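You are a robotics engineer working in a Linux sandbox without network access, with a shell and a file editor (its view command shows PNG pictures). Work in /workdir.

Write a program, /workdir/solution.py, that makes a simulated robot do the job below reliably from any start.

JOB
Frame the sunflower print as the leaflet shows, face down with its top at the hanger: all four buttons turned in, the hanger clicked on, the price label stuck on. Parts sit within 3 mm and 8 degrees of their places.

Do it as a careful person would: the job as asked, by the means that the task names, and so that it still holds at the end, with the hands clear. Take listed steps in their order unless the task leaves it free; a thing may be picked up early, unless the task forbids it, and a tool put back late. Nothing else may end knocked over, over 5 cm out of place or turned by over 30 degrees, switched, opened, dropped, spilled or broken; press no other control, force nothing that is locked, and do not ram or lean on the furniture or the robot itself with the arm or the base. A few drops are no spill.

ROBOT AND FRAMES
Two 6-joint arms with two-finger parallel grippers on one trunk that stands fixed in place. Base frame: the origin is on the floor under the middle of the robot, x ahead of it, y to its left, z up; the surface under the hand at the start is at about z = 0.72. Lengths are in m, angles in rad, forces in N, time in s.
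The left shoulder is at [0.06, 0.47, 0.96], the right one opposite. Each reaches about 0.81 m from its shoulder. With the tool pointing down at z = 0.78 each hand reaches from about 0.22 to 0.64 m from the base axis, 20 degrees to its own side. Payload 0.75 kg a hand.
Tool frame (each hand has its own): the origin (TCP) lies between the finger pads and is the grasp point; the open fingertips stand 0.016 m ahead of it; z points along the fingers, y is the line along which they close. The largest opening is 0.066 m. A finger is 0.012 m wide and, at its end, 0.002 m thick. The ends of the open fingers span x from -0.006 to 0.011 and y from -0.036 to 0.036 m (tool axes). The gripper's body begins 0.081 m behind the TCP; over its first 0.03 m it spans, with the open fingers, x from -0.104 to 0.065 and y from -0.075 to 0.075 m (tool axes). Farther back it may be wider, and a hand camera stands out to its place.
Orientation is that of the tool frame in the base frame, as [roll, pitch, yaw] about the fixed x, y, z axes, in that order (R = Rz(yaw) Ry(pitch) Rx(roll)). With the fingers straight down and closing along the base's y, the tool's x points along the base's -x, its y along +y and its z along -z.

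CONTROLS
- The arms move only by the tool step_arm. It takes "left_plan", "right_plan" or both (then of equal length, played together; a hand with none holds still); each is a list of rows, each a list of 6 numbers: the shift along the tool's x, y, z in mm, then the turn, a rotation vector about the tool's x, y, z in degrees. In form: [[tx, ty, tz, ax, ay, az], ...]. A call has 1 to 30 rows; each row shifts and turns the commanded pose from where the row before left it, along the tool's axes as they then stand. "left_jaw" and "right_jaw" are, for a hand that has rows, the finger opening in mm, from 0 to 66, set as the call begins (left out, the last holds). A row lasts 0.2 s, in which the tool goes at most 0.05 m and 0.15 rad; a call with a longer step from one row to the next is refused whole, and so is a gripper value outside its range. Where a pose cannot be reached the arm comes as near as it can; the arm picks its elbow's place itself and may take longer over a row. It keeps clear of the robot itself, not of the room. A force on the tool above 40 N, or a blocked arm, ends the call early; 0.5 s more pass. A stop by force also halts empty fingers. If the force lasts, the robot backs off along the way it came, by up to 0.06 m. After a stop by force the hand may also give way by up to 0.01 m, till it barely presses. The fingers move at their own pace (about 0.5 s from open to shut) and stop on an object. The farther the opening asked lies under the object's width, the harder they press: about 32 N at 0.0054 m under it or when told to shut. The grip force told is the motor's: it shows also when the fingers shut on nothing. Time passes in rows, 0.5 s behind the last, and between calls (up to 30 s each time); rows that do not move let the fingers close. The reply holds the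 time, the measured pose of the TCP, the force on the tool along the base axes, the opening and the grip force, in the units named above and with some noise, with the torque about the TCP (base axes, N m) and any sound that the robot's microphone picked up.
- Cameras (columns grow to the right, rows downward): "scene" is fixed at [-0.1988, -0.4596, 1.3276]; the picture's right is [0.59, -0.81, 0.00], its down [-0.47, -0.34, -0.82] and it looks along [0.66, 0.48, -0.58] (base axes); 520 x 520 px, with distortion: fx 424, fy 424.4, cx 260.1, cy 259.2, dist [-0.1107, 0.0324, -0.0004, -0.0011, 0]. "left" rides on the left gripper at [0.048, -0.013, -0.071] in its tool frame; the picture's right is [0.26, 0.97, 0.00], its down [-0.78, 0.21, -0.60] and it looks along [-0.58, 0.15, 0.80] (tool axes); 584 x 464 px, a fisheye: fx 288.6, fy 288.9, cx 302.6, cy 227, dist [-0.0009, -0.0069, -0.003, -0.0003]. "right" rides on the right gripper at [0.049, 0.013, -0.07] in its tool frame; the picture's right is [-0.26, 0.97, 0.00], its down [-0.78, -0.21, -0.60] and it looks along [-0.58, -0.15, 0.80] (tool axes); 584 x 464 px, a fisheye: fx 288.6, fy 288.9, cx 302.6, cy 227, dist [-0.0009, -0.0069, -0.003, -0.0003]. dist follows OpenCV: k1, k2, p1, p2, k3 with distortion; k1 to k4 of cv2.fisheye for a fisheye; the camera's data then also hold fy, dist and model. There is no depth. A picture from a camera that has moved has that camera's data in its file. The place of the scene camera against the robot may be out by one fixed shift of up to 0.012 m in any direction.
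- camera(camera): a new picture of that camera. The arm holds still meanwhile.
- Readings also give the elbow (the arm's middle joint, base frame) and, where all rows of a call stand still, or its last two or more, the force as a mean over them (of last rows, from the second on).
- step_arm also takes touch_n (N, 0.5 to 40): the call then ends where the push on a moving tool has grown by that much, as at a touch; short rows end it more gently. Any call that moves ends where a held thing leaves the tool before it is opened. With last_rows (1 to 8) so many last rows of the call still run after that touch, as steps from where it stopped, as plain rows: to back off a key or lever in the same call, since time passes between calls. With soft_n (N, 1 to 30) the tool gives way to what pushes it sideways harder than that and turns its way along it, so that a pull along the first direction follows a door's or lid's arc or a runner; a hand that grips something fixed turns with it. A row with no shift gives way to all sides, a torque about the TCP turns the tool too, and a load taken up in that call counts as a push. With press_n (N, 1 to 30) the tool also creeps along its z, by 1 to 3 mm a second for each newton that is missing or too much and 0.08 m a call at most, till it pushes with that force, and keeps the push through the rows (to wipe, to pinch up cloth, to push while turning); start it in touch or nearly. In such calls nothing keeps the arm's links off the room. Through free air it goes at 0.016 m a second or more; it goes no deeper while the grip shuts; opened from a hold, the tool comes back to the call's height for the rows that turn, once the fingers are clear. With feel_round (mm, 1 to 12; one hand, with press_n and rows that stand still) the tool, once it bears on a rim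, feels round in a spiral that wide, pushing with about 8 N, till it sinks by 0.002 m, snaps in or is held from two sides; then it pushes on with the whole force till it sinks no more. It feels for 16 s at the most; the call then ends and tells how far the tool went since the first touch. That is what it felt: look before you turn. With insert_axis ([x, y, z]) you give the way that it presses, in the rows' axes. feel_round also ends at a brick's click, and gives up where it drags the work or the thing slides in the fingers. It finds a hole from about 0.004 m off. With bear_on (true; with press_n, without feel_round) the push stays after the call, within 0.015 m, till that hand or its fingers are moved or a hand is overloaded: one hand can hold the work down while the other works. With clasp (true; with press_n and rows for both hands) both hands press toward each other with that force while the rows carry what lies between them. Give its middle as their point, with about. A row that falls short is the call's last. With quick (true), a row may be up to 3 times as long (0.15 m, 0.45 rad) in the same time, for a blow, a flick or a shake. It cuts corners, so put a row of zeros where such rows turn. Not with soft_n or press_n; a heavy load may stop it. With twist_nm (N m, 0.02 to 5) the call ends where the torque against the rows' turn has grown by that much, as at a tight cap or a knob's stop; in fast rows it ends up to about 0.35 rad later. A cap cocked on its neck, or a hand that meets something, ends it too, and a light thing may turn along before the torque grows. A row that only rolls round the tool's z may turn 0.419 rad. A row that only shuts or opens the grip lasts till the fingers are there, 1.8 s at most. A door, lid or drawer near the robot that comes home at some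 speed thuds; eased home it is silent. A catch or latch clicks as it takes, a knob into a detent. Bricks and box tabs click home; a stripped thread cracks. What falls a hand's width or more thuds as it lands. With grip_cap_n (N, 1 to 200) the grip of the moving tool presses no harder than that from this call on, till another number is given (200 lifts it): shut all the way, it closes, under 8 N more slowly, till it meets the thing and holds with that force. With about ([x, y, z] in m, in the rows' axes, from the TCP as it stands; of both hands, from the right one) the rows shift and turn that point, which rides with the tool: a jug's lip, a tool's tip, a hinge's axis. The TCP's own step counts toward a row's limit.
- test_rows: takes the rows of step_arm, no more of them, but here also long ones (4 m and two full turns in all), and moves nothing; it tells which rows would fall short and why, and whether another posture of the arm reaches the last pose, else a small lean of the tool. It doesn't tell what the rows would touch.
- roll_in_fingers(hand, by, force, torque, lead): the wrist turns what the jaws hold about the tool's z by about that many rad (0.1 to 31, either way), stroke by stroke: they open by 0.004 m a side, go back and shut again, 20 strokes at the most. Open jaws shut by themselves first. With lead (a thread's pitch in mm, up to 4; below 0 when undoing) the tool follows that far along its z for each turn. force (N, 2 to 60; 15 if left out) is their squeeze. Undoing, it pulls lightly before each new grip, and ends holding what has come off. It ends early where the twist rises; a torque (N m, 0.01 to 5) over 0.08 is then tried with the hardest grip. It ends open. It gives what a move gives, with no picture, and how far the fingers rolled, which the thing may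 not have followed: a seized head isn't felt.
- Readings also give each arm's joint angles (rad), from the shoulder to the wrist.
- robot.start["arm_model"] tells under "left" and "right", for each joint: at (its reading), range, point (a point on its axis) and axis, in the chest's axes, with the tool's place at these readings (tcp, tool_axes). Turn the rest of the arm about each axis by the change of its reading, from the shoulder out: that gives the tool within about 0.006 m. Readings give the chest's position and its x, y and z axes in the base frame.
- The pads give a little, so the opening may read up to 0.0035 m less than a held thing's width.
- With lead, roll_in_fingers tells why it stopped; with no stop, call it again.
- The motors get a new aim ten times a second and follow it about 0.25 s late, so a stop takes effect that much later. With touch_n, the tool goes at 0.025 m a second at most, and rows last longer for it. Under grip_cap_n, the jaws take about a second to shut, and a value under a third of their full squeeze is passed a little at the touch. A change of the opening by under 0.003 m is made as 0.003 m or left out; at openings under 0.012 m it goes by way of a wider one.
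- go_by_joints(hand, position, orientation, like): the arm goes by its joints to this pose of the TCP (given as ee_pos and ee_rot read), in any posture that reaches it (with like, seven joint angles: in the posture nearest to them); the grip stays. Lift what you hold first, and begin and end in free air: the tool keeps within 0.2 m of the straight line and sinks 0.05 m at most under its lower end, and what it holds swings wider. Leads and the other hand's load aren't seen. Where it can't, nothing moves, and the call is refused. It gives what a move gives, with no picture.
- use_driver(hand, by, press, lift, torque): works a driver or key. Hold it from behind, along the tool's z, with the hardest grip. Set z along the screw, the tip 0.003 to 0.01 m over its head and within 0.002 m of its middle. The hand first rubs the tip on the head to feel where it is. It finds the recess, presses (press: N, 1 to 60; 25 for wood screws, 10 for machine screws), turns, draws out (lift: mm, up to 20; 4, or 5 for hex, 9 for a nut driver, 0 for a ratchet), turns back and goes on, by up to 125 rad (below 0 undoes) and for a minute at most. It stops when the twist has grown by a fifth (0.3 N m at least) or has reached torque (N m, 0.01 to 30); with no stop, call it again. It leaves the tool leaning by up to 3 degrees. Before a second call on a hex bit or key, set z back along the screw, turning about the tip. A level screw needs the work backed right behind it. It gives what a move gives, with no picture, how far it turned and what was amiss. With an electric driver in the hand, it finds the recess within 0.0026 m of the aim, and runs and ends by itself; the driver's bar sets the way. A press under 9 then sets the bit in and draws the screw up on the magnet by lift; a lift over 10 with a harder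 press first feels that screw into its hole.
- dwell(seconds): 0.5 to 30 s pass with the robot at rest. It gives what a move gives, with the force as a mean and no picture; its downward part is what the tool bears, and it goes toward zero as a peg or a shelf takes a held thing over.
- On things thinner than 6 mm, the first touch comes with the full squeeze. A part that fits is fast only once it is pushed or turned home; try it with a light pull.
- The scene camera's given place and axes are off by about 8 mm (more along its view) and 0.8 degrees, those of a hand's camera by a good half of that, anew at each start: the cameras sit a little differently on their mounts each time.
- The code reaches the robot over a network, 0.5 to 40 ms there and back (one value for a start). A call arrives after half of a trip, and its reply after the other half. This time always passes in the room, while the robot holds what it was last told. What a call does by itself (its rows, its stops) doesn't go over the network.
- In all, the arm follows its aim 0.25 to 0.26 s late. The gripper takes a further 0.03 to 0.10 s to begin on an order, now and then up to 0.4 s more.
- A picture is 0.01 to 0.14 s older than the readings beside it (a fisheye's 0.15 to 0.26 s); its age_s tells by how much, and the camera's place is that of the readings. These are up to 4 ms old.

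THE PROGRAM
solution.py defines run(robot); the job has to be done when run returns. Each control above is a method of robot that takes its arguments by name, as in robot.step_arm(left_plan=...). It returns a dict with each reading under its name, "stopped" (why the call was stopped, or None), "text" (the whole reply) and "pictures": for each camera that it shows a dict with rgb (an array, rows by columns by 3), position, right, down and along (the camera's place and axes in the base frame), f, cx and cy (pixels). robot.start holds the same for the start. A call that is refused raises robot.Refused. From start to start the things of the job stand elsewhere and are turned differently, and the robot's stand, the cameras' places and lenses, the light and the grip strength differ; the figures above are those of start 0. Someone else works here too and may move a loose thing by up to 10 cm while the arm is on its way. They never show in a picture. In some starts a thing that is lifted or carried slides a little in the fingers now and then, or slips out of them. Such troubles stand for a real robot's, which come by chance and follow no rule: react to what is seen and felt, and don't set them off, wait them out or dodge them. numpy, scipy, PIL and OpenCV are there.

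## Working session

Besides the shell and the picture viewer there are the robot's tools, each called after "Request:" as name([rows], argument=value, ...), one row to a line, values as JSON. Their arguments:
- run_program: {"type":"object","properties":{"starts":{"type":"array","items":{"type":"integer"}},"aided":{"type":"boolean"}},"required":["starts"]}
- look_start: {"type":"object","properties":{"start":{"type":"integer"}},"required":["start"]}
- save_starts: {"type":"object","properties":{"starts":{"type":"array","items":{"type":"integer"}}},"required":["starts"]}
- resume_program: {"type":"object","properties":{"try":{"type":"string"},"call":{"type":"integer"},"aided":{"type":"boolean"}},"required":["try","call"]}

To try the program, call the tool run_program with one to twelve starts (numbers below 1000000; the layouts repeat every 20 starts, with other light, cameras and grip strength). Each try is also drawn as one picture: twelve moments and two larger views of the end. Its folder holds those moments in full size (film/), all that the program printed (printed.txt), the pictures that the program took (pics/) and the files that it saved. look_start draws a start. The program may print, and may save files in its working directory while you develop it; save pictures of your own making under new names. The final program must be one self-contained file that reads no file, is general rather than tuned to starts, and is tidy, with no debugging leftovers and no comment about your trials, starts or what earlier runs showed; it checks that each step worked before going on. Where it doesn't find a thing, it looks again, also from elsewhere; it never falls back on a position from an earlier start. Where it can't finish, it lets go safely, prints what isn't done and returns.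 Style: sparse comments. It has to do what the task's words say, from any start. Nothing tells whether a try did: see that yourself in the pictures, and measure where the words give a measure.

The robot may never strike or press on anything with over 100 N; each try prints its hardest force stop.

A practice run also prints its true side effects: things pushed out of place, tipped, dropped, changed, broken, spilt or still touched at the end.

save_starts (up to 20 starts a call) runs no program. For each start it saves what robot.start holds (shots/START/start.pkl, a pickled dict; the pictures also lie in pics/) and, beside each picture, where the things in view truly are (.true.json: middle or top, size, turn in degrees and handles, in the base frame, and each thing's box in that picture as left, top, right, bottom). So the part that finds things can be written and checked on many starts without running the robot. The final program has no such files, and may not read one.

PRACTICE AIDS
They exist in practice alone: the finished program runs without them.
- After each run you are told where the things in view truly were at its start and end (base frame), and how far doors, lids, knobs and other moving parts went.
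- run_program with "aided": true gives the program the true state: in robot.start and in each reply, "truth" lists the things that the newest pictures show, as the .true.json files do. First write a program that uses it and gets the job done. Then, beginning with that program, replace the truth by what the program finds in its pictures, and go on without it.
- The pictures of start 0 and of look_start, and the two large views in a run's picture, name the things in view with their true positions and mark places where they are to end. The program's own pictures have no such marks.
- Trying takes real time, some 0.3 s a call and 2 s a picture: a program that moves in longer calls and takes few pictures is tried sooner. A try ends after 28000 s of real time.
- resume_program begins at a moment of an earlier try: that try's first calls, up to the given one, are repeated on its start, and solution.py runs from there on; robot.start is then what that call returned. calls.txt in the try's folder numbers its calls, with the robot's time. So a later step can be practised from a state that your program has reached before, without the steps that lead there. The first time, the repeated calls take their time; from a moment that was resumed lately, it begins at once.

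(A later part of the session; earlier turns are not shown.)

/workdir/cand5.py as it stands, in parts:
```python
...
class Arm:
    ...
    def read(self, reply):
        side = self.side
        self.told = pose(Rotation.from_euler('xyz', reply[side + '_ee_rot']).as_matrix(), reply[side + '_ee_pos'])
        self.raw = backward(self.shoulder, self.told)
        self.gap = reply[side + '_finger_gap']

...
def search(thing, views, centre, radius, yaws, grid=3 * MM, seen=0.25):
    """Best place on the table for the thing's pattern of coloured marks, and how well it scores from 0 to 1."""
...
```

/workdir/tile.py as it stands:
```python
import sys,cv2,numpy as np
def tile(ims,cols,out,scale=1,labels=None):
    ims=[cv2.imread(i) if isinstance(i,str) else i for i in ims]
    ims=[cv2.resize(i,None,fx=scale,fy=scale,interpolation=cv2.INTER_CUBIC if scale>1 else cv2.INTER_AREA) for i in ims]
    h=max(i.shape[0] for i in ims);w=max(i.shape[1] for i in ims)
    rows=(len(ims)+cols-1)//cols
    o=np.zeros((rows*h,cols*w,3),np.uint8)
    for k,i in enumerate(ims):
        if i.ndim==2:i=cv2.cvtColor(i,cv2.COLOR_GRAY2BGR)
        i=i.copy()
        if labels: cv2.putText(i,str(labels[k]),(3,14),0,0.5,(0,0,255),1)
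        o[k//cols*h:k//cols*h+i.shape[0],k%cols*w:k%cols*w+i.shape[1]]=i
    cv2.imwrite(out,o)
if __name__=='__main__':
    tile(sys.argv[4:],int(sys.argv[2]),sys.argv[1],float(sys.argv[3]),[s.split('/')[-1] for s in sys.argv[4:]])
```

Request:
run_program(starts=[301,302,303,304,305,306,307,308,309,310])

```text
start 301: the program ran to its end; ended at 1098 s after 532 calls; force stops 0; side effects: none; picture: runs/128_start301/film.png
truly, at the start (base frame, m): picture frame middle [0.363, -0.024, 0.728], turned -47.0 degrees; glass pane middle [0.394, 0.352, 0.802], turned -73.0 degrees; window mat middle [0.442, -0.27, 0.802], turned -90.0 degrees; sunflower print middle [0.517, 0.416, 0.802], turned -87.0 degrees; backing board middle [0.527, -0.321, 0.802], turned -94.0 degrees; price label middle [0.26, -0.308, 0.795], turned -59.0 degrees; picture hanger middle [0.308, 0.223, 0.725], turned 50.0 degrees; left turn button middle [0.323, 0.022, 0.741], turned to 0.0 degrees (shut 0.0, open 90.0); bottom turn button middle [0.413, 0.049, 0.741], turned to 0.0 degrees (shut 0.0, open 90.0); right turn button middle [0.403, -0.07, 0.741], turned to 0.0 degrees (shut 0.0, open 90.0); label feeder middle [0.299, -0.285, 0.757], turned -59.0 degrees; top turn button middle [0.336, -0.12, 0.741], turned to 0.0 degrees (shut 0.0, open 90.0); sheet holder middle [0.44, -0.27, 0.731], turned -90.0 degrees; sheet holder middle [0.527, -0.321, 0.731], turned -94.0 degrees; hanger block middle [0.29, 0.34, 0.729], turned -90.0 degrees; sheet holder middle [0.395, 0.353, 0.731], turned -73.0 degrees
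truly, at the end (base frame, m): picture frame middle [0.483, -0.01, 0.728], turned -90.0 degrees; sunflower print middle [0.482, -0.009, 0.731], turned -90.0 degrees; backing board middle [0.483, -0.01, 0.733], turned -90.0 degrees; price label middle [0.482, -0.01, 0.735], turned -90.0 degrees; picture hanger middle [0.391, -0.009, 0.738], turned 90.0 degrees; label feeder middle [0.299, -0.285, 0.757], turned -59.0 degrees; hanger block middle [0.29, 0.34, 0.729], turned -90.0 degrees; sheet holder middle [0.395, 0.353, 0.731], turned -73.0 degrees; sheet holder middle [0.44, -0.27, 0.731], turned -91.0 degrees; sheet holder middle [0.518, 0.416, 0.731], turned -86.0 degrees; sheet holder middle [0.525, -0.321, 0.731], turned -95.0 degrees; top turn button middle [0.407, -0.051, 0.741], turned to 90.0 degrees (shut 0.0, open 90.0); right turn button middle [0.471, -0.06, 0.741], turned to 90.0 degrees (shut 0.0, open 90.0)
truly, parts that move: left turn button turns from 0 (shut) to 90 (open) degrees: 0 at the start, 0 to 90 on the way, 90 at the end; bottom turn button turns from 0 (shut) to 90 (open) degrees: 0 at the start, 0 to 90 on the way, 90 at the end; right turn button turns from 0 (shut) to 90 (open) degrees: 0 at the start, 0 to 90 on the way, 90 at the end; top turn button turns from 0 (shut) to 90 (open) degrees: 0 at the start, 0 to 90 on the way, 90 at the end
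The print is framed.

start 302: the program ran to its end; ended at 1046 s after 480 calls; force stops 0; side effects: none; picture: runs/128_start302/film.png
truly, at the start (base frame, m): picture frame middle [0.43, -0.023, 0.728], turned -78.0 degrees; glass pane middle [0.439, 0.343, 0.802], turned -82.0 degrees; window mat middle [0.5, -0.309, 0.802], turned -88.0 degrees; sunflower print middle [0.567, 0.312, 0.802], turned -60.0 degrees; backing board middle [0.592, -0.295, 0.802], turned -85.0 degrees; price label middle [0.321, -0.341, 0.795], turned -110.0 degrees; picture hanger middle [0.301, 0.182, 0.725], turned 14.0 degrees; left turn button middle [0.42, 0.037, 0.741], turned to 0.0 degrees (shut 0.0, open 90.0); top turn button middle [0.357, -0.091, 0.741], turned to 0.0 degrees (shut 0.0, open 90.0); right turn button middle [0.441, -0.083, 0.741], turned to 0.0 degrees (shut 0.0, open 90.0); bottom turn button middle [0.51, 0.014, 0.741], turned to 0.0 degrees (shut 0.0, open 90.0); label feeder middle [0.364, -0.357, 0.757], turned -110.0 degrees; sheet holder middle [0.498, -0.309, 0.731], turned -88.0 degrees; hanger block middle [0.34, 0.29, 0.729], turned -90.0 degrees; sheet holder middle [0.592, -0.295, 0.731], turned -85.0 degrees; sheet holder middle [0.44, 0.344, 0.731], turned -82.0 degrees
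truly, at the end (base frame, m): picture frame middle [0.478, -0.004, 0.728], turned -90.0 degrees; backing board middle [0.478, -0.003, 0.733], turned -90.0 degrees; price label middle [0.478, -0.004, 0.735], turned -90.0 degrees; picture hanger middle [0.386, -0.004, 0.738], turned 90.0 degrees; label feeder middle [0.364, -0.357, 0.757], turned -110.0 degrees; hanger block middle [0.34, 0.29, 0.729], turned -90.0 degrees; sheet holder middle [0.441, 0.344, 0.731], turned -81.0 degrees; sheet holder middle [0.496, -0.309, 0.731], turned -89.0 degrees; sheet holder middle [0.568, 0.313, 0.731], turned -60.0 degrees; sheet holder middle [0.592, -0.295, 0.731], turned -84.0 degrees; top turn button middle [0.402, -0.046, 0.741], turned to 90.0 degrees (shut 0.0, open 90.0); right turn button middle [0.466, -0.054, 0.741], turned to 90.0 degrees (shut 0.0, open 90.0)
truly, parts that move: left turn button turns from 0 (shut) to 90 (open) degrees: 0 at the start, 0 to 90 on the way, 90 at the end; top turn button turns from 0 (shut) to 90 (open) degrees: 0 at the start, 0 to 90 on the way, 90 at the end; right turn button turns from 0 (shut) to 90 (open) degrees: 0 at the start, 0 to 90 on the way, 90 at the end; bottom turn button turns from 0 (shut) to 90 (open) degrees: 0 at the start, 0 to 90 on the way, 90 at the end
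Trying again, since the hanger is no longer where it was.
The print is framed.

start 303: the program ran to its end; ended at 1157 s after 542 calls; force stops 0; side effects: none; picture: runs/128_start303/film.png
truly, at the start (base frame, m): picture frame middle [0.437, 0.022, 0.728], turned -121.0 degrees; glass pane middle [0.461, 0.318, 0.802], turned -76.0 degrees; window mat middle [0.485, -0.332, 0.802], turned -99.0 degrees; sunflower print middle [0.61, 0.33, 0.802], turned -85.0 degrees; backing board middle [0.601, -0.265, 0.802], turned -89.0 degrees; price label middle [0.315, -0.295, 0.795], turned -93.0 degrees; picture hanger middle [0.308, 0.197, 0.725], turned -143.0 degrees; left turn button middle [0.47, 0.073, 0.741], turned to 0.0 degrees (shut 0.0, open 90.0); top turn button middle [0.337, 0.022, 0.741], turned to 0.0 degrees (shut 0.0, open 90.0); right turn button middle [0.404, -0.028, 0.741], turned to 0.0 degrees (shut 0.0, open 90.0); bottom turn button middle [0.521, -0.005, 0.741], turned to 0.0 degrees (shut 0.0, open 90.0); label feeder middle [0.361, -0.297, 0.757], turned -93.0 degrees; hanger block middle [0.34, 0.29, 0.729], turned -90.0 degrees; sheet holder middle [0.462, 0.318, 0.731], turned -76.0 degrees; sheet holder middle [0.483, -0.331, 0.731], turned -99.0 degrees; sheet holder middle [0.612, 0.33, 0.731], turned -85.0 degrees
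truly, at the end (base frame, m): picture frame middle [0.475, -0.006, 0.728], turned -90.0 degrees; sunflower print middle [0.475, -0.006, 0.731], turned -90.0 degrees; backing board middle [0.475, -0.005, 0.733], turned -90.0 degrees; price label middle [0.476, -0.006, 0.735], turned -89.0 degrees; picture hanger middle [0.384, -0.006, 0.738], turned 90.0 degrees; label feeder middle [0.361, -0.297, 0.757], turned -93.0 degrees; hanger block middle [0.34, 0.29, 0.729], turned -90.0 degrees; sheet holder middle [0.462, 0.318, 0.731], turned -76.0 degrees; sheet holder middle [0.483, -0.332, 0.731], turned -99.0 degrees; sheet holder middle [0.611, 0.33, 0.731], turned -85.0 degrees; sheet holder middle [0.6, -0.266, 0.731], turned -89.0 degrees; top turn button middle [0.4, -0.048, 0.741], turned to 90.0 degrees (shut 0.0, open 90.0); right turn button middle [0.464, -0.057, 0.741], turned to 90.0 degrees (shut 0.0, open 90.0)
truly, parts that move: left turn button turns from 0 (shut) to 90 (open) degrees: 0 at the start, 0 to 90 on the way, 90 at the end; top turn button turns from 0 (shut) to 90 (open) degrees: 0 at the start, 0 to 90 on the way, 90 at the end; right turn button turns from 0 (shut) to 90 (open) degrees: 0 at the start, 0 to 90 on the way, 90 at the end; bottom turn button turns from 0 (shut) to 90 (open) degrees: 0 at the start, 0 to 90 on the way, 90 at the end
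The print is framed.

start 304: the program ran to its end; ended at 1263 s after 680 calls; force stops 0; side effects: none; picture: runs/128_start304/film.png
truly, at the start (base frame, m): picture frame middle [0.395, 0.071, 0.728], turned -77.0 degrees; glass pane middle [0.433, 0.318, 0.802], turned -70.0 degrees; window mat middle [0.536, -0.281, 0.802], turned -61.0 degrees; sunflower print middle [0.587, 0.333, 0.802], turned -126.0 degrees; backing board middle [0.657, -0.332, 0.802], turned -83.0 degrees; price label middle [0.319, -0.276, 0.795], turned -122.0 degrees; picture hanger middle [0.306, 0.211, 0.725], turned -42.0 degrees; left turn button middle [0.383, 0.13, 0.741], turned to 0.0 degrees (shut 0.0, open 90.0); top turn button middle [0.322, 0.001, 0.741], turned to 0.0 degrees (shut 0.0, open 90.0); right turn button middle [0.406, 0.011, 0.741], turned to 0.0 degrees (shut 0.0, open 90.0); bottom turn button middle [0.474, 0.109, 0.741], turned to 0.0 degrees (shut 0.0, open 90.0); hanger block middle [0.34, 0.29, 0.729], turned -90.0 degrees; sheet holder middle [0.435, 0.319, 0.731], turned -70.0 degrees; sheet holder middle [0.588, 0.332, 0.731], turned -126.0 degrees
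truly, at the end (base frame, m): picture frame middle [0.48, -0.005, 0.728], turned -91.0 degrees; backing board middle [0.479, -0.004, 0.733], turned -91.0 degrees; price label middle [0.479, -0.003, 0.735], turned -91.0 degrees; picture hanger middle [0.388, -0.004, 0.738], turned 89.0 degrees; label feeder middle [0.357, -0.3, 0.757], turned -122.0 degrees; hanger block middle [0.34, 0.29, 0.729], turned -90.0 degrees; sheet holder middle [0.433, 0.318, 0.731], turned -71.0 degrees; sheet holder middle [0.534, -0.282, 0.731], turned -61.0 degrees; sheet holder middle [0.589, 0.332, 0.731], turned -126.0 degrees; sheet holder middle [0.635, -0.334, 0.731], turned -83.0 degrees; top turn button middle [0.404, -0.046, 0.741], turned to 90.0 degrees (shut 0.0, open 90.0); right turn button middle [0.468, -0.056, 0.741], turned to 90.0 degrees (shut 0.0, open 90.0)
truly, parts that move: left turn button turns from 0 (shut) to 90 (open) degrees: 0 at the start, 0 to 90 on the way, 90 at the end; top turn button turns from 0 (shut) to 90 (open) degrees: 0 at the start, 0 to 90 on the way, 90 at the end; right turn button turns from 0 (shut) to 90 (open) degrees: 0 at the start, 0 to 90 on the way, 90 at the end; bottom turn button turns from 0 (shut) to 90 (open) degrees: 0 at the start, 0 to 90 on the way, 90 at the end
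The print is framed.

start 305: the program ran to its end; ended at 1104 s after 535 calls; force stops 0; side effects: none; picture: runs/128_start305/film.png
truly, at the start (base frame, m): picture frame middle [0.422, 0.068, 0.728], turned -71.0 degrees; glass pane middle [0.436, 0.322, 0.802], turned -102.0 degrees; window mat middle [0.494, -0.331, 0.802], turned -90.0 degrees; sunflower print middle [0.547, 0.344, 0.802], turned -95.0 degrees; backing board middle [0.597, -0.37, 0.802], turned -108.0 degrees; price label middle [0.318, -0.303, 0.795], turned -124.0 degrees; picture hanger middle [0.264, 0.163, 0.725], turned 61.0 degrees; label feeder middle [0.356, -0.329, 0.757], turned -124.0 degrees; sheet holder middle [0.493, -0.331, 0.731], turned -90.0 degrees; left turn button middle [0.405, 0.126, 0.741], turned to 0.0 degrees (shut 0.0, open 90.0); top turn button middle [0.357, -0.008, 0.741], turned to 0.0 degrees (shut 0.0, open 90.0); sheet holder middle [0.597, -0.37, 0.731], turned -108.0 degrees; right turn button middle [0.439, 0.01, 0.741], turned to 0.0 degrees (shut 0.0, open 90.0); bottom turn button middle [0.497, 0.114, 0.741], turned to 0.0 degrees (shut 0.0, open 90.0); hanger block middle [0.34, 0.29, 0.729], turned -90.0 degrees; sheet holder middle [0.437, 0.322, 0.731], turned -102.0 degrees
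truly, at the end (base frame, m): picture frame middle [0.483, -0.006, 0.728], turned -89.0 degrees; sunflower print middle [0.482, -0.006, 0.731], turned -88.0 degrees; backing board middle [0.483, -0.007, 0.733], turned -89.0 degrees; price label middle [0.483, -0.008, 0.735], turned -89.0 degrees; picture hanger middle [0.391, -0.008, 0.738], turned 91.0 degrees; label feeder middle [0.356, -0.329, 0.757], turned -124.0 degrees; hanger block middle [0.34, 0.29, 0.729], turned -90.0 degrees; sheet holder middle [0.434, 0.323, 0.731], turned -104.0 degrees; sheet holder middle [0.491, -0.331, 0.731], turned -90.0 degrees; sheet holder middle [0.547, 0.344, 0.731], turned -96.0 degrees; sheet holder middle [0.597, -0.37, 0.731], turned -108.0 degrees; top turn button middle [0.408, -0.05, 0.741], turned to 90.0 degrees (shut 0.0, open 90.0); right turn button middle [0.472, -0.057, 0.741], turned to 90.0 degrees (shut 0.0, open 90.0)
truly, parts that move: left turn button turns from 0 (shut) to 90 (open) degrees: 0 at the start, 0 to 90 on the way, 90 at the end; top turn button turns from 0 (shut) to 90 (open) degrees: 0 at the start, 0 to 90 on the way, 90 at the end; right turn button turns from 0 (shut) to 90 (open) degrees: 0 at the start, 0 to 90 on the way, 90 at the end; bottom turn button turns from 0 (shut) to 90 (open) degrees: 0 at the start, 0 to 90 on the way, 90 at the end
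The print is framed.

start 306: the program ran to its end; ended at 998 s after 444 calls; force stops 0; side effects: none; picture: runs/128_start306/film.png
truly, at the start (base frame, m): picture frame middle [0.445, -0.083, 0.728], turned -29.0 degrees; glass pane middle [0.371, 0.345, 0.802], turned -79.0 degrees; window mat middle [0.439, -0.308, 0.802], turned -93.0 degrees; sunflower print middle [0.579, 0.309, 0.802], turned -83.0 degrees; backing board middle [0.527, -0.297, 0.802], turned -91.0 degrees; price label middle [0.255, -0.284, 0.795], turned -92.0 degrees; picture hanger middle [0.394, 0.122, 0.725], turned -97.0 degrees; label feeder middle [0.3, -0.286, 0.757], turned -92.0 degrees; sheet holder middle [0.437, -0.308, 0.731], turned -93.0 degrees; top turn button middle [0.449, -0.183, 0.741], turned to 0.0 degrees (shut 0.0, open 90.0); sheet holder middle [0.527, -0.297, 0.731], turned -91.0 degrees; left turn button middle [0.393, -0.051, 0.741], turned to 0.0 degrees (shut 0.0, open 90.0); bottom turn button middle [0.469, 0.002, 0.741], turned to 0.0 degrees (shut 0.0, open 90.0); right turn button middle [0.497, -0.114, 0.741], turned to 0.0 degrees (shut 0.0, open 90.0); hanger block middle [0.29, 0.29, 0.729], turned -90.0 degrees; sheet holder middle [0.372, 0.345, 0.731], turned -79.0 degrees
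truly, at the end (base frame, m): picture frame middle [0.478, -0.009, 0.728], turned -91.0 degrees; backing board middle [0.478, -0.009, 0.733], turned -91.0 degrees; price label middle [0.478, -0.01, 0.735], turned -91.0 degrees; picture hanger middle [0.387, -0.008, 0.738], turned 89.0 degrees; label feeder middle [0.3, -0.286, 0.757], turned -92.0 degrees; sheet holder middle [0.372, 0.345, 0.731], turned -79.0 degrees; hanger block middle [0.29, 0.29, 0.729], turned -90.0 degrees; sheet holder middle [0.437, -0.308, 0.731], turned -93.0 degrees; sheet holder middle [0.527, -0.297, 0.731], turned -90.0 degrees; sheet holder middle [0.58, 0.309, 0.731], turned -83.0 degrees; top turn button middle [0.402, -0.05, 0.741], turned to 90.0 degrees (shut 0.0, open 90.0); right turn button middle [0.466, -0.06, 0.741], turned to 90.0 degrees (shut 0.0, open 90.0)
truly, parts that move: top turn button turns from 0 (shut) to 90 (open) degrees: 0 at the start, 0 to 90 on the way, 90 at the end; left turn button turns from 0 (shut) to 90 (open) degrees: 0 at the start, 0 to 90 on the way, 90 at the end; bottom turn button turns from 0 (shut) to 90 (open) degrees: 0 at the start, 0 to 90 on the way, 90 at the end; right turn button turns from 0 (shut) to 90 (open) degrees: 0 at the start, 0 to 90 on the way, 90 at the end
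The print is framed.

start 307: the program ran to its end; ended at 1192 s after 524 calls; force stops 0; side effects: none; picture: runs/128_start307/film.png
truly, at the start (base frame, m): picture frame middle [0.476, 0.002, 0.728], turned -82.0 degrees; glass pane middle [0.496, 0.304, 0.802], turned -83.0 degrees; window mat middle [0.516, -0.334, 0.802], turned -114.0 degrees; sunflower print middle [0.634, 0.315, 0.802], turned -107.0 degrees; backing board middle [0.732, -0.311, 0.802], turned -99.0 degrees; price label middle [0.31, -0.364, 0.795], turned -81.0 degrees; picture hanger middle [0.311, 0.279, 0.725], turned -180.0 degrees; left turn button middle [0.47, 0.062, 0.741], turned to 0.0 degrees (shut 0.0, open 90.0); top turn button middle [0.398, -0.061, 0.741], turned to 0.0 degrees (shut 0.0, open 90.0); hanger block middle [0.39, 0.24, 0.729], turned -90.0 degrees; right turn button middle [0.482, -0.058, 0.741], turned to 0.0 degrees (shut 0.0, open 90.0); bottom turn button middle [0.558, 0.033, 0.741], turned to 0.0 degrees (shut 0.0, open 90.0); sheet holder middle [0.497, 0.304, 0.731], turned -83.0 degrees; sheet holder middle [0.635, 0.314, 0.731], turned -107.0 degrees
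truly, at the end (base frame, m): picture frame middle [0.478, -0.002, 0.728], turned -90.0 degrees; sunflower print middle [0.477, -0.002, 0.731], turned -90.0 degrees; backing board middle [0.478, -0.002, 0.733], turned -90.0 degrees; price label middle [0.477, -0.003, 0.735], turned -90.0 degrees; picture hanger middle [0.386, -0.002, 0.738], turned 90.0 degrees; label feeder middle [0.355, -0.357, 0.757], turned -81.0 degrees; hanger block middle [0.39, 0.24, 0.729], turned -90.0 degrees; sheet holder middle [0.497, 0.305, 0.731], turned -84.0 degrees; sheet holder middle [0.516, -0.334, 0.731], turned -115.0 degrees; sheet holder middle [0.634, 0.316, 0.731], turned -107.0 degrees; top turn button middle [0.402, -0.044, 0.741], turned to 90.0 degrees (shut 0.0, open 90.0); right turn button middle [0.465, -0.053, 0.741], turned to 90.0 degrees (shut 0.0, open 90.0)
truly, parts that move: left turn button turns from 0 (shut) to 90 (open) degrees: 0 at the start, 0 to 90 on the way, 90 at the end; top turn button turns from 0 (shut) to 90 (open) degrees: 0 at the start, 0 to 90 on the way, 90 at the end; right turn button turns from 0 (shut) to 90 (open) degrees: 0 at the start, 0 to 90 on the way, 90 at the end; bottom turn button turns from 0 (shut) to 90 (open) degrees: 0 at the start, 0 to 90 on the way, 90 at the end
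The print is framed.

start 308: the program ran to its end; ended at 1118 s after 528 calls; force stops 0; side effects: none; picture: runs/128_start308/film.png
truly, at the start (base frame, m): picture frame middle [0.45, 0.025, 0.728], turned -52.0 degrees; glass pane middle [0.452, 0.32, 0.802], turned -80.0 degrees; window mat middle [0.464, -0.268, 0.802], turned -90.0 degrees; sunflower print middle [0.642, 0.24, 0.802], turned -101.0 degrees; backing board middle [0.585, -0.281, 0.802], turned -87.0 degrees; price label middle [0.297, -0.316, 0.795], turned -103.0 degrees; picture hanger middle [0.432, 0.187, 0.725], turned -12.0 degrees; label feeder middle [0.341, -0.327, 0.757], turned -103.0 degrees; sheet holder middle [0.462, -0.268, 0.731], turned -90.0 degrees; left turn button middle [0.414, 0.074, 0.741], turned to 0.0 degrees (shut 0.0, open 90.0); top turn button middle [0.414, -0.069, 0.741], turned to 0.0 degrees (shut 0.0, open 90.0); sheet holder middle [0.585, -0.281, 0.731], turned -87.0 degrees; bottom turn button middle [0.505, 0.093, 0.741], turned to 0.0 degrees (shut 0.0, open 90.0); hanger block middle [0.34, 0.29, 0.729], turned -90.0 degrees; right turn button middle [0.485, -0.024, 0.741], turned to 0.0 degrees (shut 0.0, open 90.0); sheet holder middle [0.453, 0.32, 0.731], turned -80.0 degrees
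truly, at the end (base frame, m): picture frame middle [0.485, 0.001, 0.728], turned -89.0 degrees; sunflower print middle [0.484, 0.001, 0.731], turned -89.0 degrees; backing board middle [0.484, 0.0, 0.733], turned -89.0 degrees; price label middle [0.483, -0.001, 0.735], turned -89.0 degrees; picture hanger middle [0.393, 0.0, 0.738], turned 91.0 degrees; label feeder middle [0.341, -0.327, 0.757], turned -103.0 degrees; hanger block middle [0.34, 0.29, 0.729], turned -90.0 degrees; sheet holder middle [0.454, 0.321, 0.731], turned -78.0 degrees; sheet holder middle [0.462, -0.268, 0.731], turned -91.0 degrees; sheet holder middle [0.583, -0.281, 0.731], turned -86.0 degrees; sheet holder middle [0.61, 0.247, 0.731], turned -100.0 degrees; top turn button middle [0.409, -0.042, 0.741], turned to 90.0 degrees (shut 0.0, open 90.0); right turn button middle [0.473, -0.05, 0.741], turned to 90.0 degrees (shut 0.0, open 90.0)
truly, parts that move: left turn button turns from 0 (shut) to 90 (open) degrees: 0 at the start, 0 to 90 on the way, 90 at the end; top turn button turns from 0 (shut) to 90 (open) degrees: 0 at the start, 0 to 90 on the way, 90 at the end; bottom turn button turns from 0 (shut) to 90 (open) degrees: 0 at the start, 0 to 90 on the way, 90 at the end; right turn button turns from 0 (shut) to 90 (open) degrees: 0 at the start, 0 to 90 on the way, 90 at the end
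The print is framed.

start 309: the program ran to its end; ended at 1065 s after 504 calls; force stops 0; side effects: none; picture: runs/128_start309/film.png
truly, at the start (base frame, m): picture frame middle [0.379, -0.011, 0.728], turned -56.0 degrees; glass pane middle [0.441, 0.328, 0.802], turned -109.0 degrees; window mat middle [0.584, -0.29, 0.802], turned -83.0 degrees; sunflower print middle [0.581, 0.412, 0.802], turned -66.0 degrees; backing board middle [0.632, -0.136, 0.802], turned -102.0 degrees; price label middle [0.307, -0.269, 0.795], turned -114.0 degrees; picture hanger middle [0.283, 0.252, 0.725], turned -67.0 degrees; label feeder middle [0.349, -0.288, 0.757], turned -114.0 degrees; sheet holder middle [0.583, -0.29, 0.731], turned -83.0 degrees; left turn button middle [0.347, 0.041, 0.741], turned to 0.0 degrees (shut 0.0, open 90.0); top turn button middle [0.337, -0.102, 0.741], turned to 0.0 degrees (shut 0.0, open 90.0); right turn button middle [0.411, -0.062, 0.741], turned to 0.0 degrees (shut 0.0, open 90.0); bottom turn button middle [0.439, 0.053, 0.741], turned to 0.0 degrees (shut 0.0, open 90.0); sheet holder middle [0.632, -0.136, 0.731], turned -102.0 degrees; hanger block middle [0.34, 0.34, 0.729], turned -90.0 degrees; sheet holder middle [0.443, 0.327, 0.731], turned -109.0 degrees
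truly, at the end (base frame, m): picture frame middle [0.475, -0.004, 0.728], turned -89.0 degrees; sunflower print middle [0.474, -0.004, 0.731], turned -89.0 degrees; backing board middle [0.474, -0.004, 0.733], turned -89.0 degrees; price label middle [0.475, -0.004, 0.735], turned -89.0 degrees; picture hanger middle [0.383, -0.005, 0.738], turned 91.0 degrees; label feeder middle [0.349, -0.288, 0.757], turned -114.0 degrees; hanger block middle [0.34, 0.34, 0.729], turned -90.0 degrees; sheet holder middle [0.441, 0.328, 0.731], turned -110.0 degrees; sheet holder middle [0.581, -0.29, 0.731], turned -83.0 degrees; sheet holder middle [0.584, 0.414, 0.731], turned -66.0 degrees; top turn button middle [0.399, -0.047, 0.741], turned to 90.0 degrees (shut 0.0, open 90.0); right turn button middle [0.463, -0.055, 0.741], turned to 90.0 degrees (shut 0.0, open 90.0)
truly, parts that move: left turn button turns from 0 (shut) to 90 (open) degrees: 0 at the start, 0 to 90 on the way, 90 at the end; top turn button turns from 0 (shut) to 90 (open) degrees: 0 at the start, 0 to 90 on the way, 90 at the end; right turn button turns from 0 (shut) to 90 (open) degrees: 0 at the start, 0 to 90 on the way, 90 at the end; bottom turn button turns from 0 (shut) to 90 (open) degrees: 0 at the start, 0 to 90 on the way, 90 at the end
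The print is framed.

start 310: the program ran to its end; ended at 1090 s after 487 calls; force stops 0; side effects: none; picture: runs/128_start310/film.png
truly, at the start (base frame, m): picture frame middle [0.447, -0.045, 0.728], turned -76.0 degrees; glass pane middle [0.445, 0.341, 0.802], turned -117.0 degrees; window mat middle [0.486, -0.366, 0.802], turned -77.0 degrees; sunflower print middle [0.619, 0.321, 0.802], turned -86.0 degrees; backing board middle [0.618, -0.327, 0.802], turned -67.0 degrees; price label middle [0.284, -0.335, 0.795], turned -74.0 degrees; picture hanger middle [0.283, 0.167, 0.725], turned 175.0 degrees; label feeder middle [0.327, -0.323, 0.757], turned -74.0 degrees; left turn button middle [0.435, 0.014, 0.741], turned to 0.0 degrees (shut 0.0, open 90.0); sheet holder middle [0.484, -0.366, 0.731], turned -77.0 degrees; top turn button middle [0.377, -0.116, 0.741], turned to 0.0 degrees (shut 0.0, open 90.0); right turn button middle [0.46, -0.105, 0.741], turned to 0.0 degrees (shut 0.0, open 90.0); bottom turn button middle [0.526, -0.005, 0.741], turned to 0.0 degrees (shut 0.0, open 90.0); sheet holder middle [0.618, -0.327, 0.731], turned -67.0 degrees; hanger block middle [0.34, 0.29, 0.729], turned -90.0 degrees; sheet holder middle [0.446, 0.341, 0.731], turned -117.0 degrees
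truly, at the end (base frame, m): picture frame middle [0.48, -0.009, 0.728], turned -89.0 degrees; backing board middle [0.48, -0.008, 0.733], turned -89.0 degrees; price label middle [0.479, -0.008, 0.735], turned -89.0 degrees; picture hanger middle [0.389, -0.01, 0.738], turned 91.0 degrees; label feeder middle [0.327, -0.323, 0.757], turned -74.0 degrees; hanger block middle [0.34, 0.29, 0.729], turned -90.0 degrees; sheet holder middle [0.445, 0.341, 0.731], turned -117.0 degrees; sheet holder middle [0.485, -0.366, 0.731], turned -77.0 degrees; sheet holder middle [0.621, 0.322, 0.731], turned -86.0 degrees; sheet holder middle [0.62, -0.328, 0.731], turned -84.0 degrees; top turn button middle [0.405, -0.052, 0.741], turned to 90.0 degrees (shut 0.0, open 90.0); right turn button middle [0.469, -0.06, 0.741], turned to 90.0 degrees (shut 0.0, open 90.0)
truly, parts that move: left turn button turns from 0 (shut) to 90 (open) degrees: 0 at the start, 0 to 90 on the way, 90 at the end; top turn button turns from 0 (shut) to 90 (open) degrees: 0 at the start, 0 to 90 on the way, 90 at the end; right turn button turns from 0 (shut) to 90 (open) degrees: 0 at the start, 0 to 90 on the way, 90 at the end; bottom turn button turns from 0 (shut) to 90 (open) degrees: 0 at the start, 0 to 90 on the way, 90 at the end
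The print is framed.
```

```bash
cd /workdir; python meas.py 128 | cut -c1-42; ls runs/128_start301/film | tr '\n' ' '; cat crop.py | head -20; for s in 301 302 303 304 305 306 307 308 309 310; do ls runs/128_start$s/pics/*_right.png | tail -1; done > v/l.txt; python crop.py 60 0 524 330 0.75 5 $(cat v/l.txt)
```

```text
301 mean [ 0.1 -1.  -0.1] off 1.0 [[-0.01,
302 mean [ 0.7 -0.1 -0.1] off 0.7 [[0.9, -
303 mean [0.1 0.6 0.2] off 0.7 [[0.45, 0.4
304 mean [-1.5 -1.1 -0.2] off 1.8 [[-1.53,
305 mean [ 2.3  0.9 -0. ] off 2.5 [[2.16, 
306 mean [ 1.1 -0.1 -0.2] off 1.1 [[1.23, 
307 mean [ 1.1 -0.1 -0.1] off 1.1 [[1.42, 
308 mean [ 1.6 -1.6  0.2] off 2.2 [[1.6, -
309 mean [0.4 0.2 0.2] off 0.4 [[0.4, -0.0
310 mean [-0.2 -1.7  0. ] off 1.7 [[0.19, 
00_0s.png 01_47s.png 02_85s.png 03_123s.png 04_185s.png 05_266s.png 06_374s.png 07_518s.png 08_713s.png 09_838s.png 10_978s.png 11_1098s.png import sys, glob, cv2, numpy as np
from tile import tile
# crop.py x0 y0 x1 y1 scale cols files...
x0,y0,x1,y1=map(int,sys.argv[1:5]); s=float(sys.argv[5]); cols=int(sys.argv[6])
fs=[f for p in sys.argv[7:] for f in sorted(glob.glob(p))]
ims=[cv2.resize(cv2.imread(f)[y0:y1,x0:x1],None,fx=s,fy=s,interpolation=cv2.INTER_CUBIC) for f in fs]
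tile(ims,cols,'/workdir/v/a.png',1,[f.split('/')[1][:12]+' '+f.split('/')[-1][:3] for f in fs])
```

View /workdir/v/a.png

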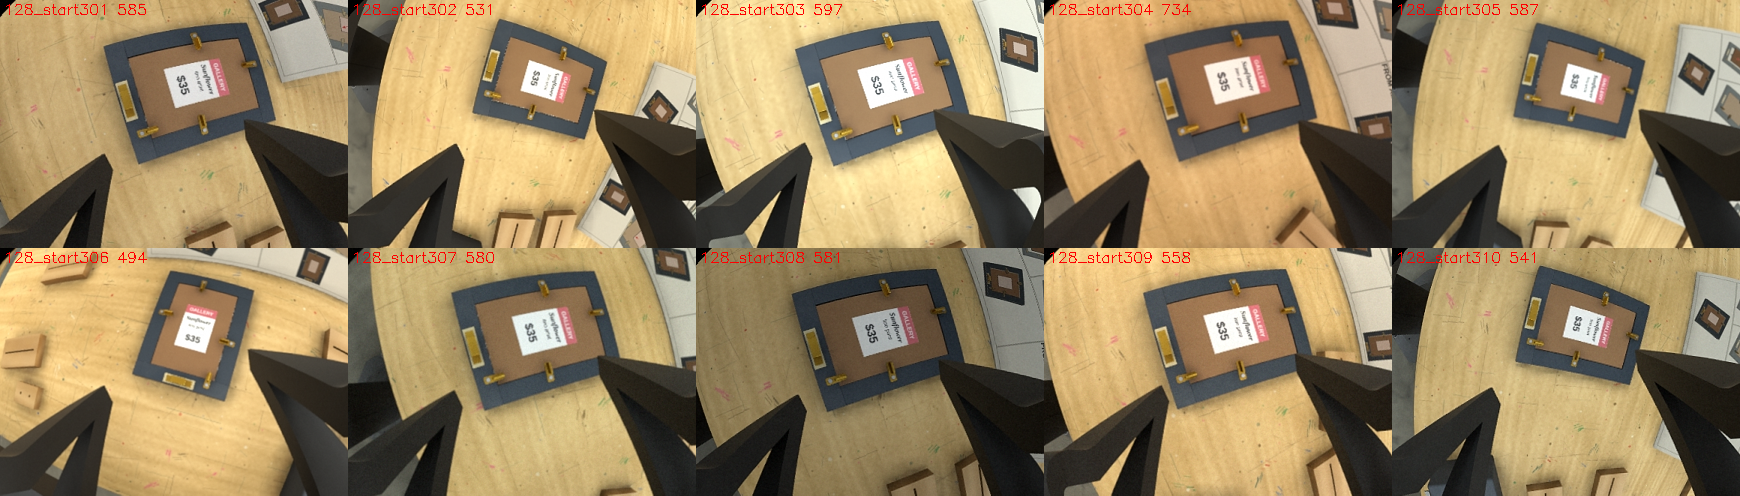

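```bash
cd /workdir && python - <<'E'
import re,glob,numpy as np
R=[]
for f in sorted(glob.glob('runs/12[67]_start*/notes.txt')):
    L=open(f).read().split('\n')
    if not any('END' in l for l in L): continue
    M=[np.array(re.search(r'\[([^\]]*)\] ',l[l.index('miss'):]).group(1).split(),float) for l in L if 'label miss' in l]
    print(f[5:17],' | '.join('%5.1f %5.1f'%tuple(m) for m in M[::-1])); R.append(np.r_[M[-3],M[-2],M[-1]])
R=np.array(R); print('release',(R[:,2:4]-R[:,:2]).mean(0).round(2),(R[:,2:4]-R[:,:2]).std(0).round(2),'final',(R[:,4:]-R[:,:2]).mean(0).round(2),(R[:,4:]-R[:,:2]).std(0).round(2),'mean',R[:,4:].mean(0).round(2))
E
```

```text
126_start282   1.1  -1.0 |   0.5  -1.7 |   0.4  -0.8 |   2.1  -1.3
126_start283  -1.0   1.9 |  -0.7   0.8 |  -0.3  -0.2
126_start284  -1.0  -1.6 |  -1.1  -2.4 |  -0.7  -1.3
126_start285  -0.2  -0.6 |  -0.2  -0.9 |  -0.1  -0.2 |   1.2  -1.3
126_start286  -0.4  -1.1 |   0.5  -1.2 |  -0.5  -0.9
126_start287   0.1  -1.0 |  -0.7  -1.0 |  -0.8   0.4
126_start288   0.1  -0.6 |  -0.3  -1.0 |  -0.3  -0.8
126_start289   1.2  -0.3 |   1.1  -0.5 |   0.9  -0.9
126_start294   0.9  -0.2 |   0.6  -0.6 |  -0.0  -0.4
127_start290   0.5  -0.9 |  -0.2  -1.5 |   0.0  -1.3 |  -2.0  -0.8
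127_start291   0.2  -0.1 |   0.2  -0.7 |   0.1  -0.2
127_start292  -0.4  -0.7 |   0.2  -1.2 |  -0.7  -1.1 |   2.1  -2.7 |   1.4   0.7
127_start293   1.9  -1.2 |   1.2  -2.2 |   1.2  -1.8 |   1.6  -0.2 |   0.3   0.8
127_start295   1.2   0.0 |   0.3  -0.7 |   0.2   0.2 |  -1.3  -2.1
127_start296   1.0   0.6 |   0.7  -0.2 |   0.4   0.1
127_start297  -0.3   0.2 |   0.2  -0.8 |  -0.3  -0.1
127_start298   1.3  -0.3 |   0.5  -0.3 |   0.2   0.2
127_start299   0.9   1.3 |   0.8   0.4 |   0.6   0.6 |  -1.2   0.3
127_start300   0.5  -2.3 |   0.2  -2.3 |   0.4  -1.2
release [ 0.16 -0.43] [0.35 0.54] final [0.36 0.1 ] [0.47 0.72] mean [ 0.4  -0.42]
```

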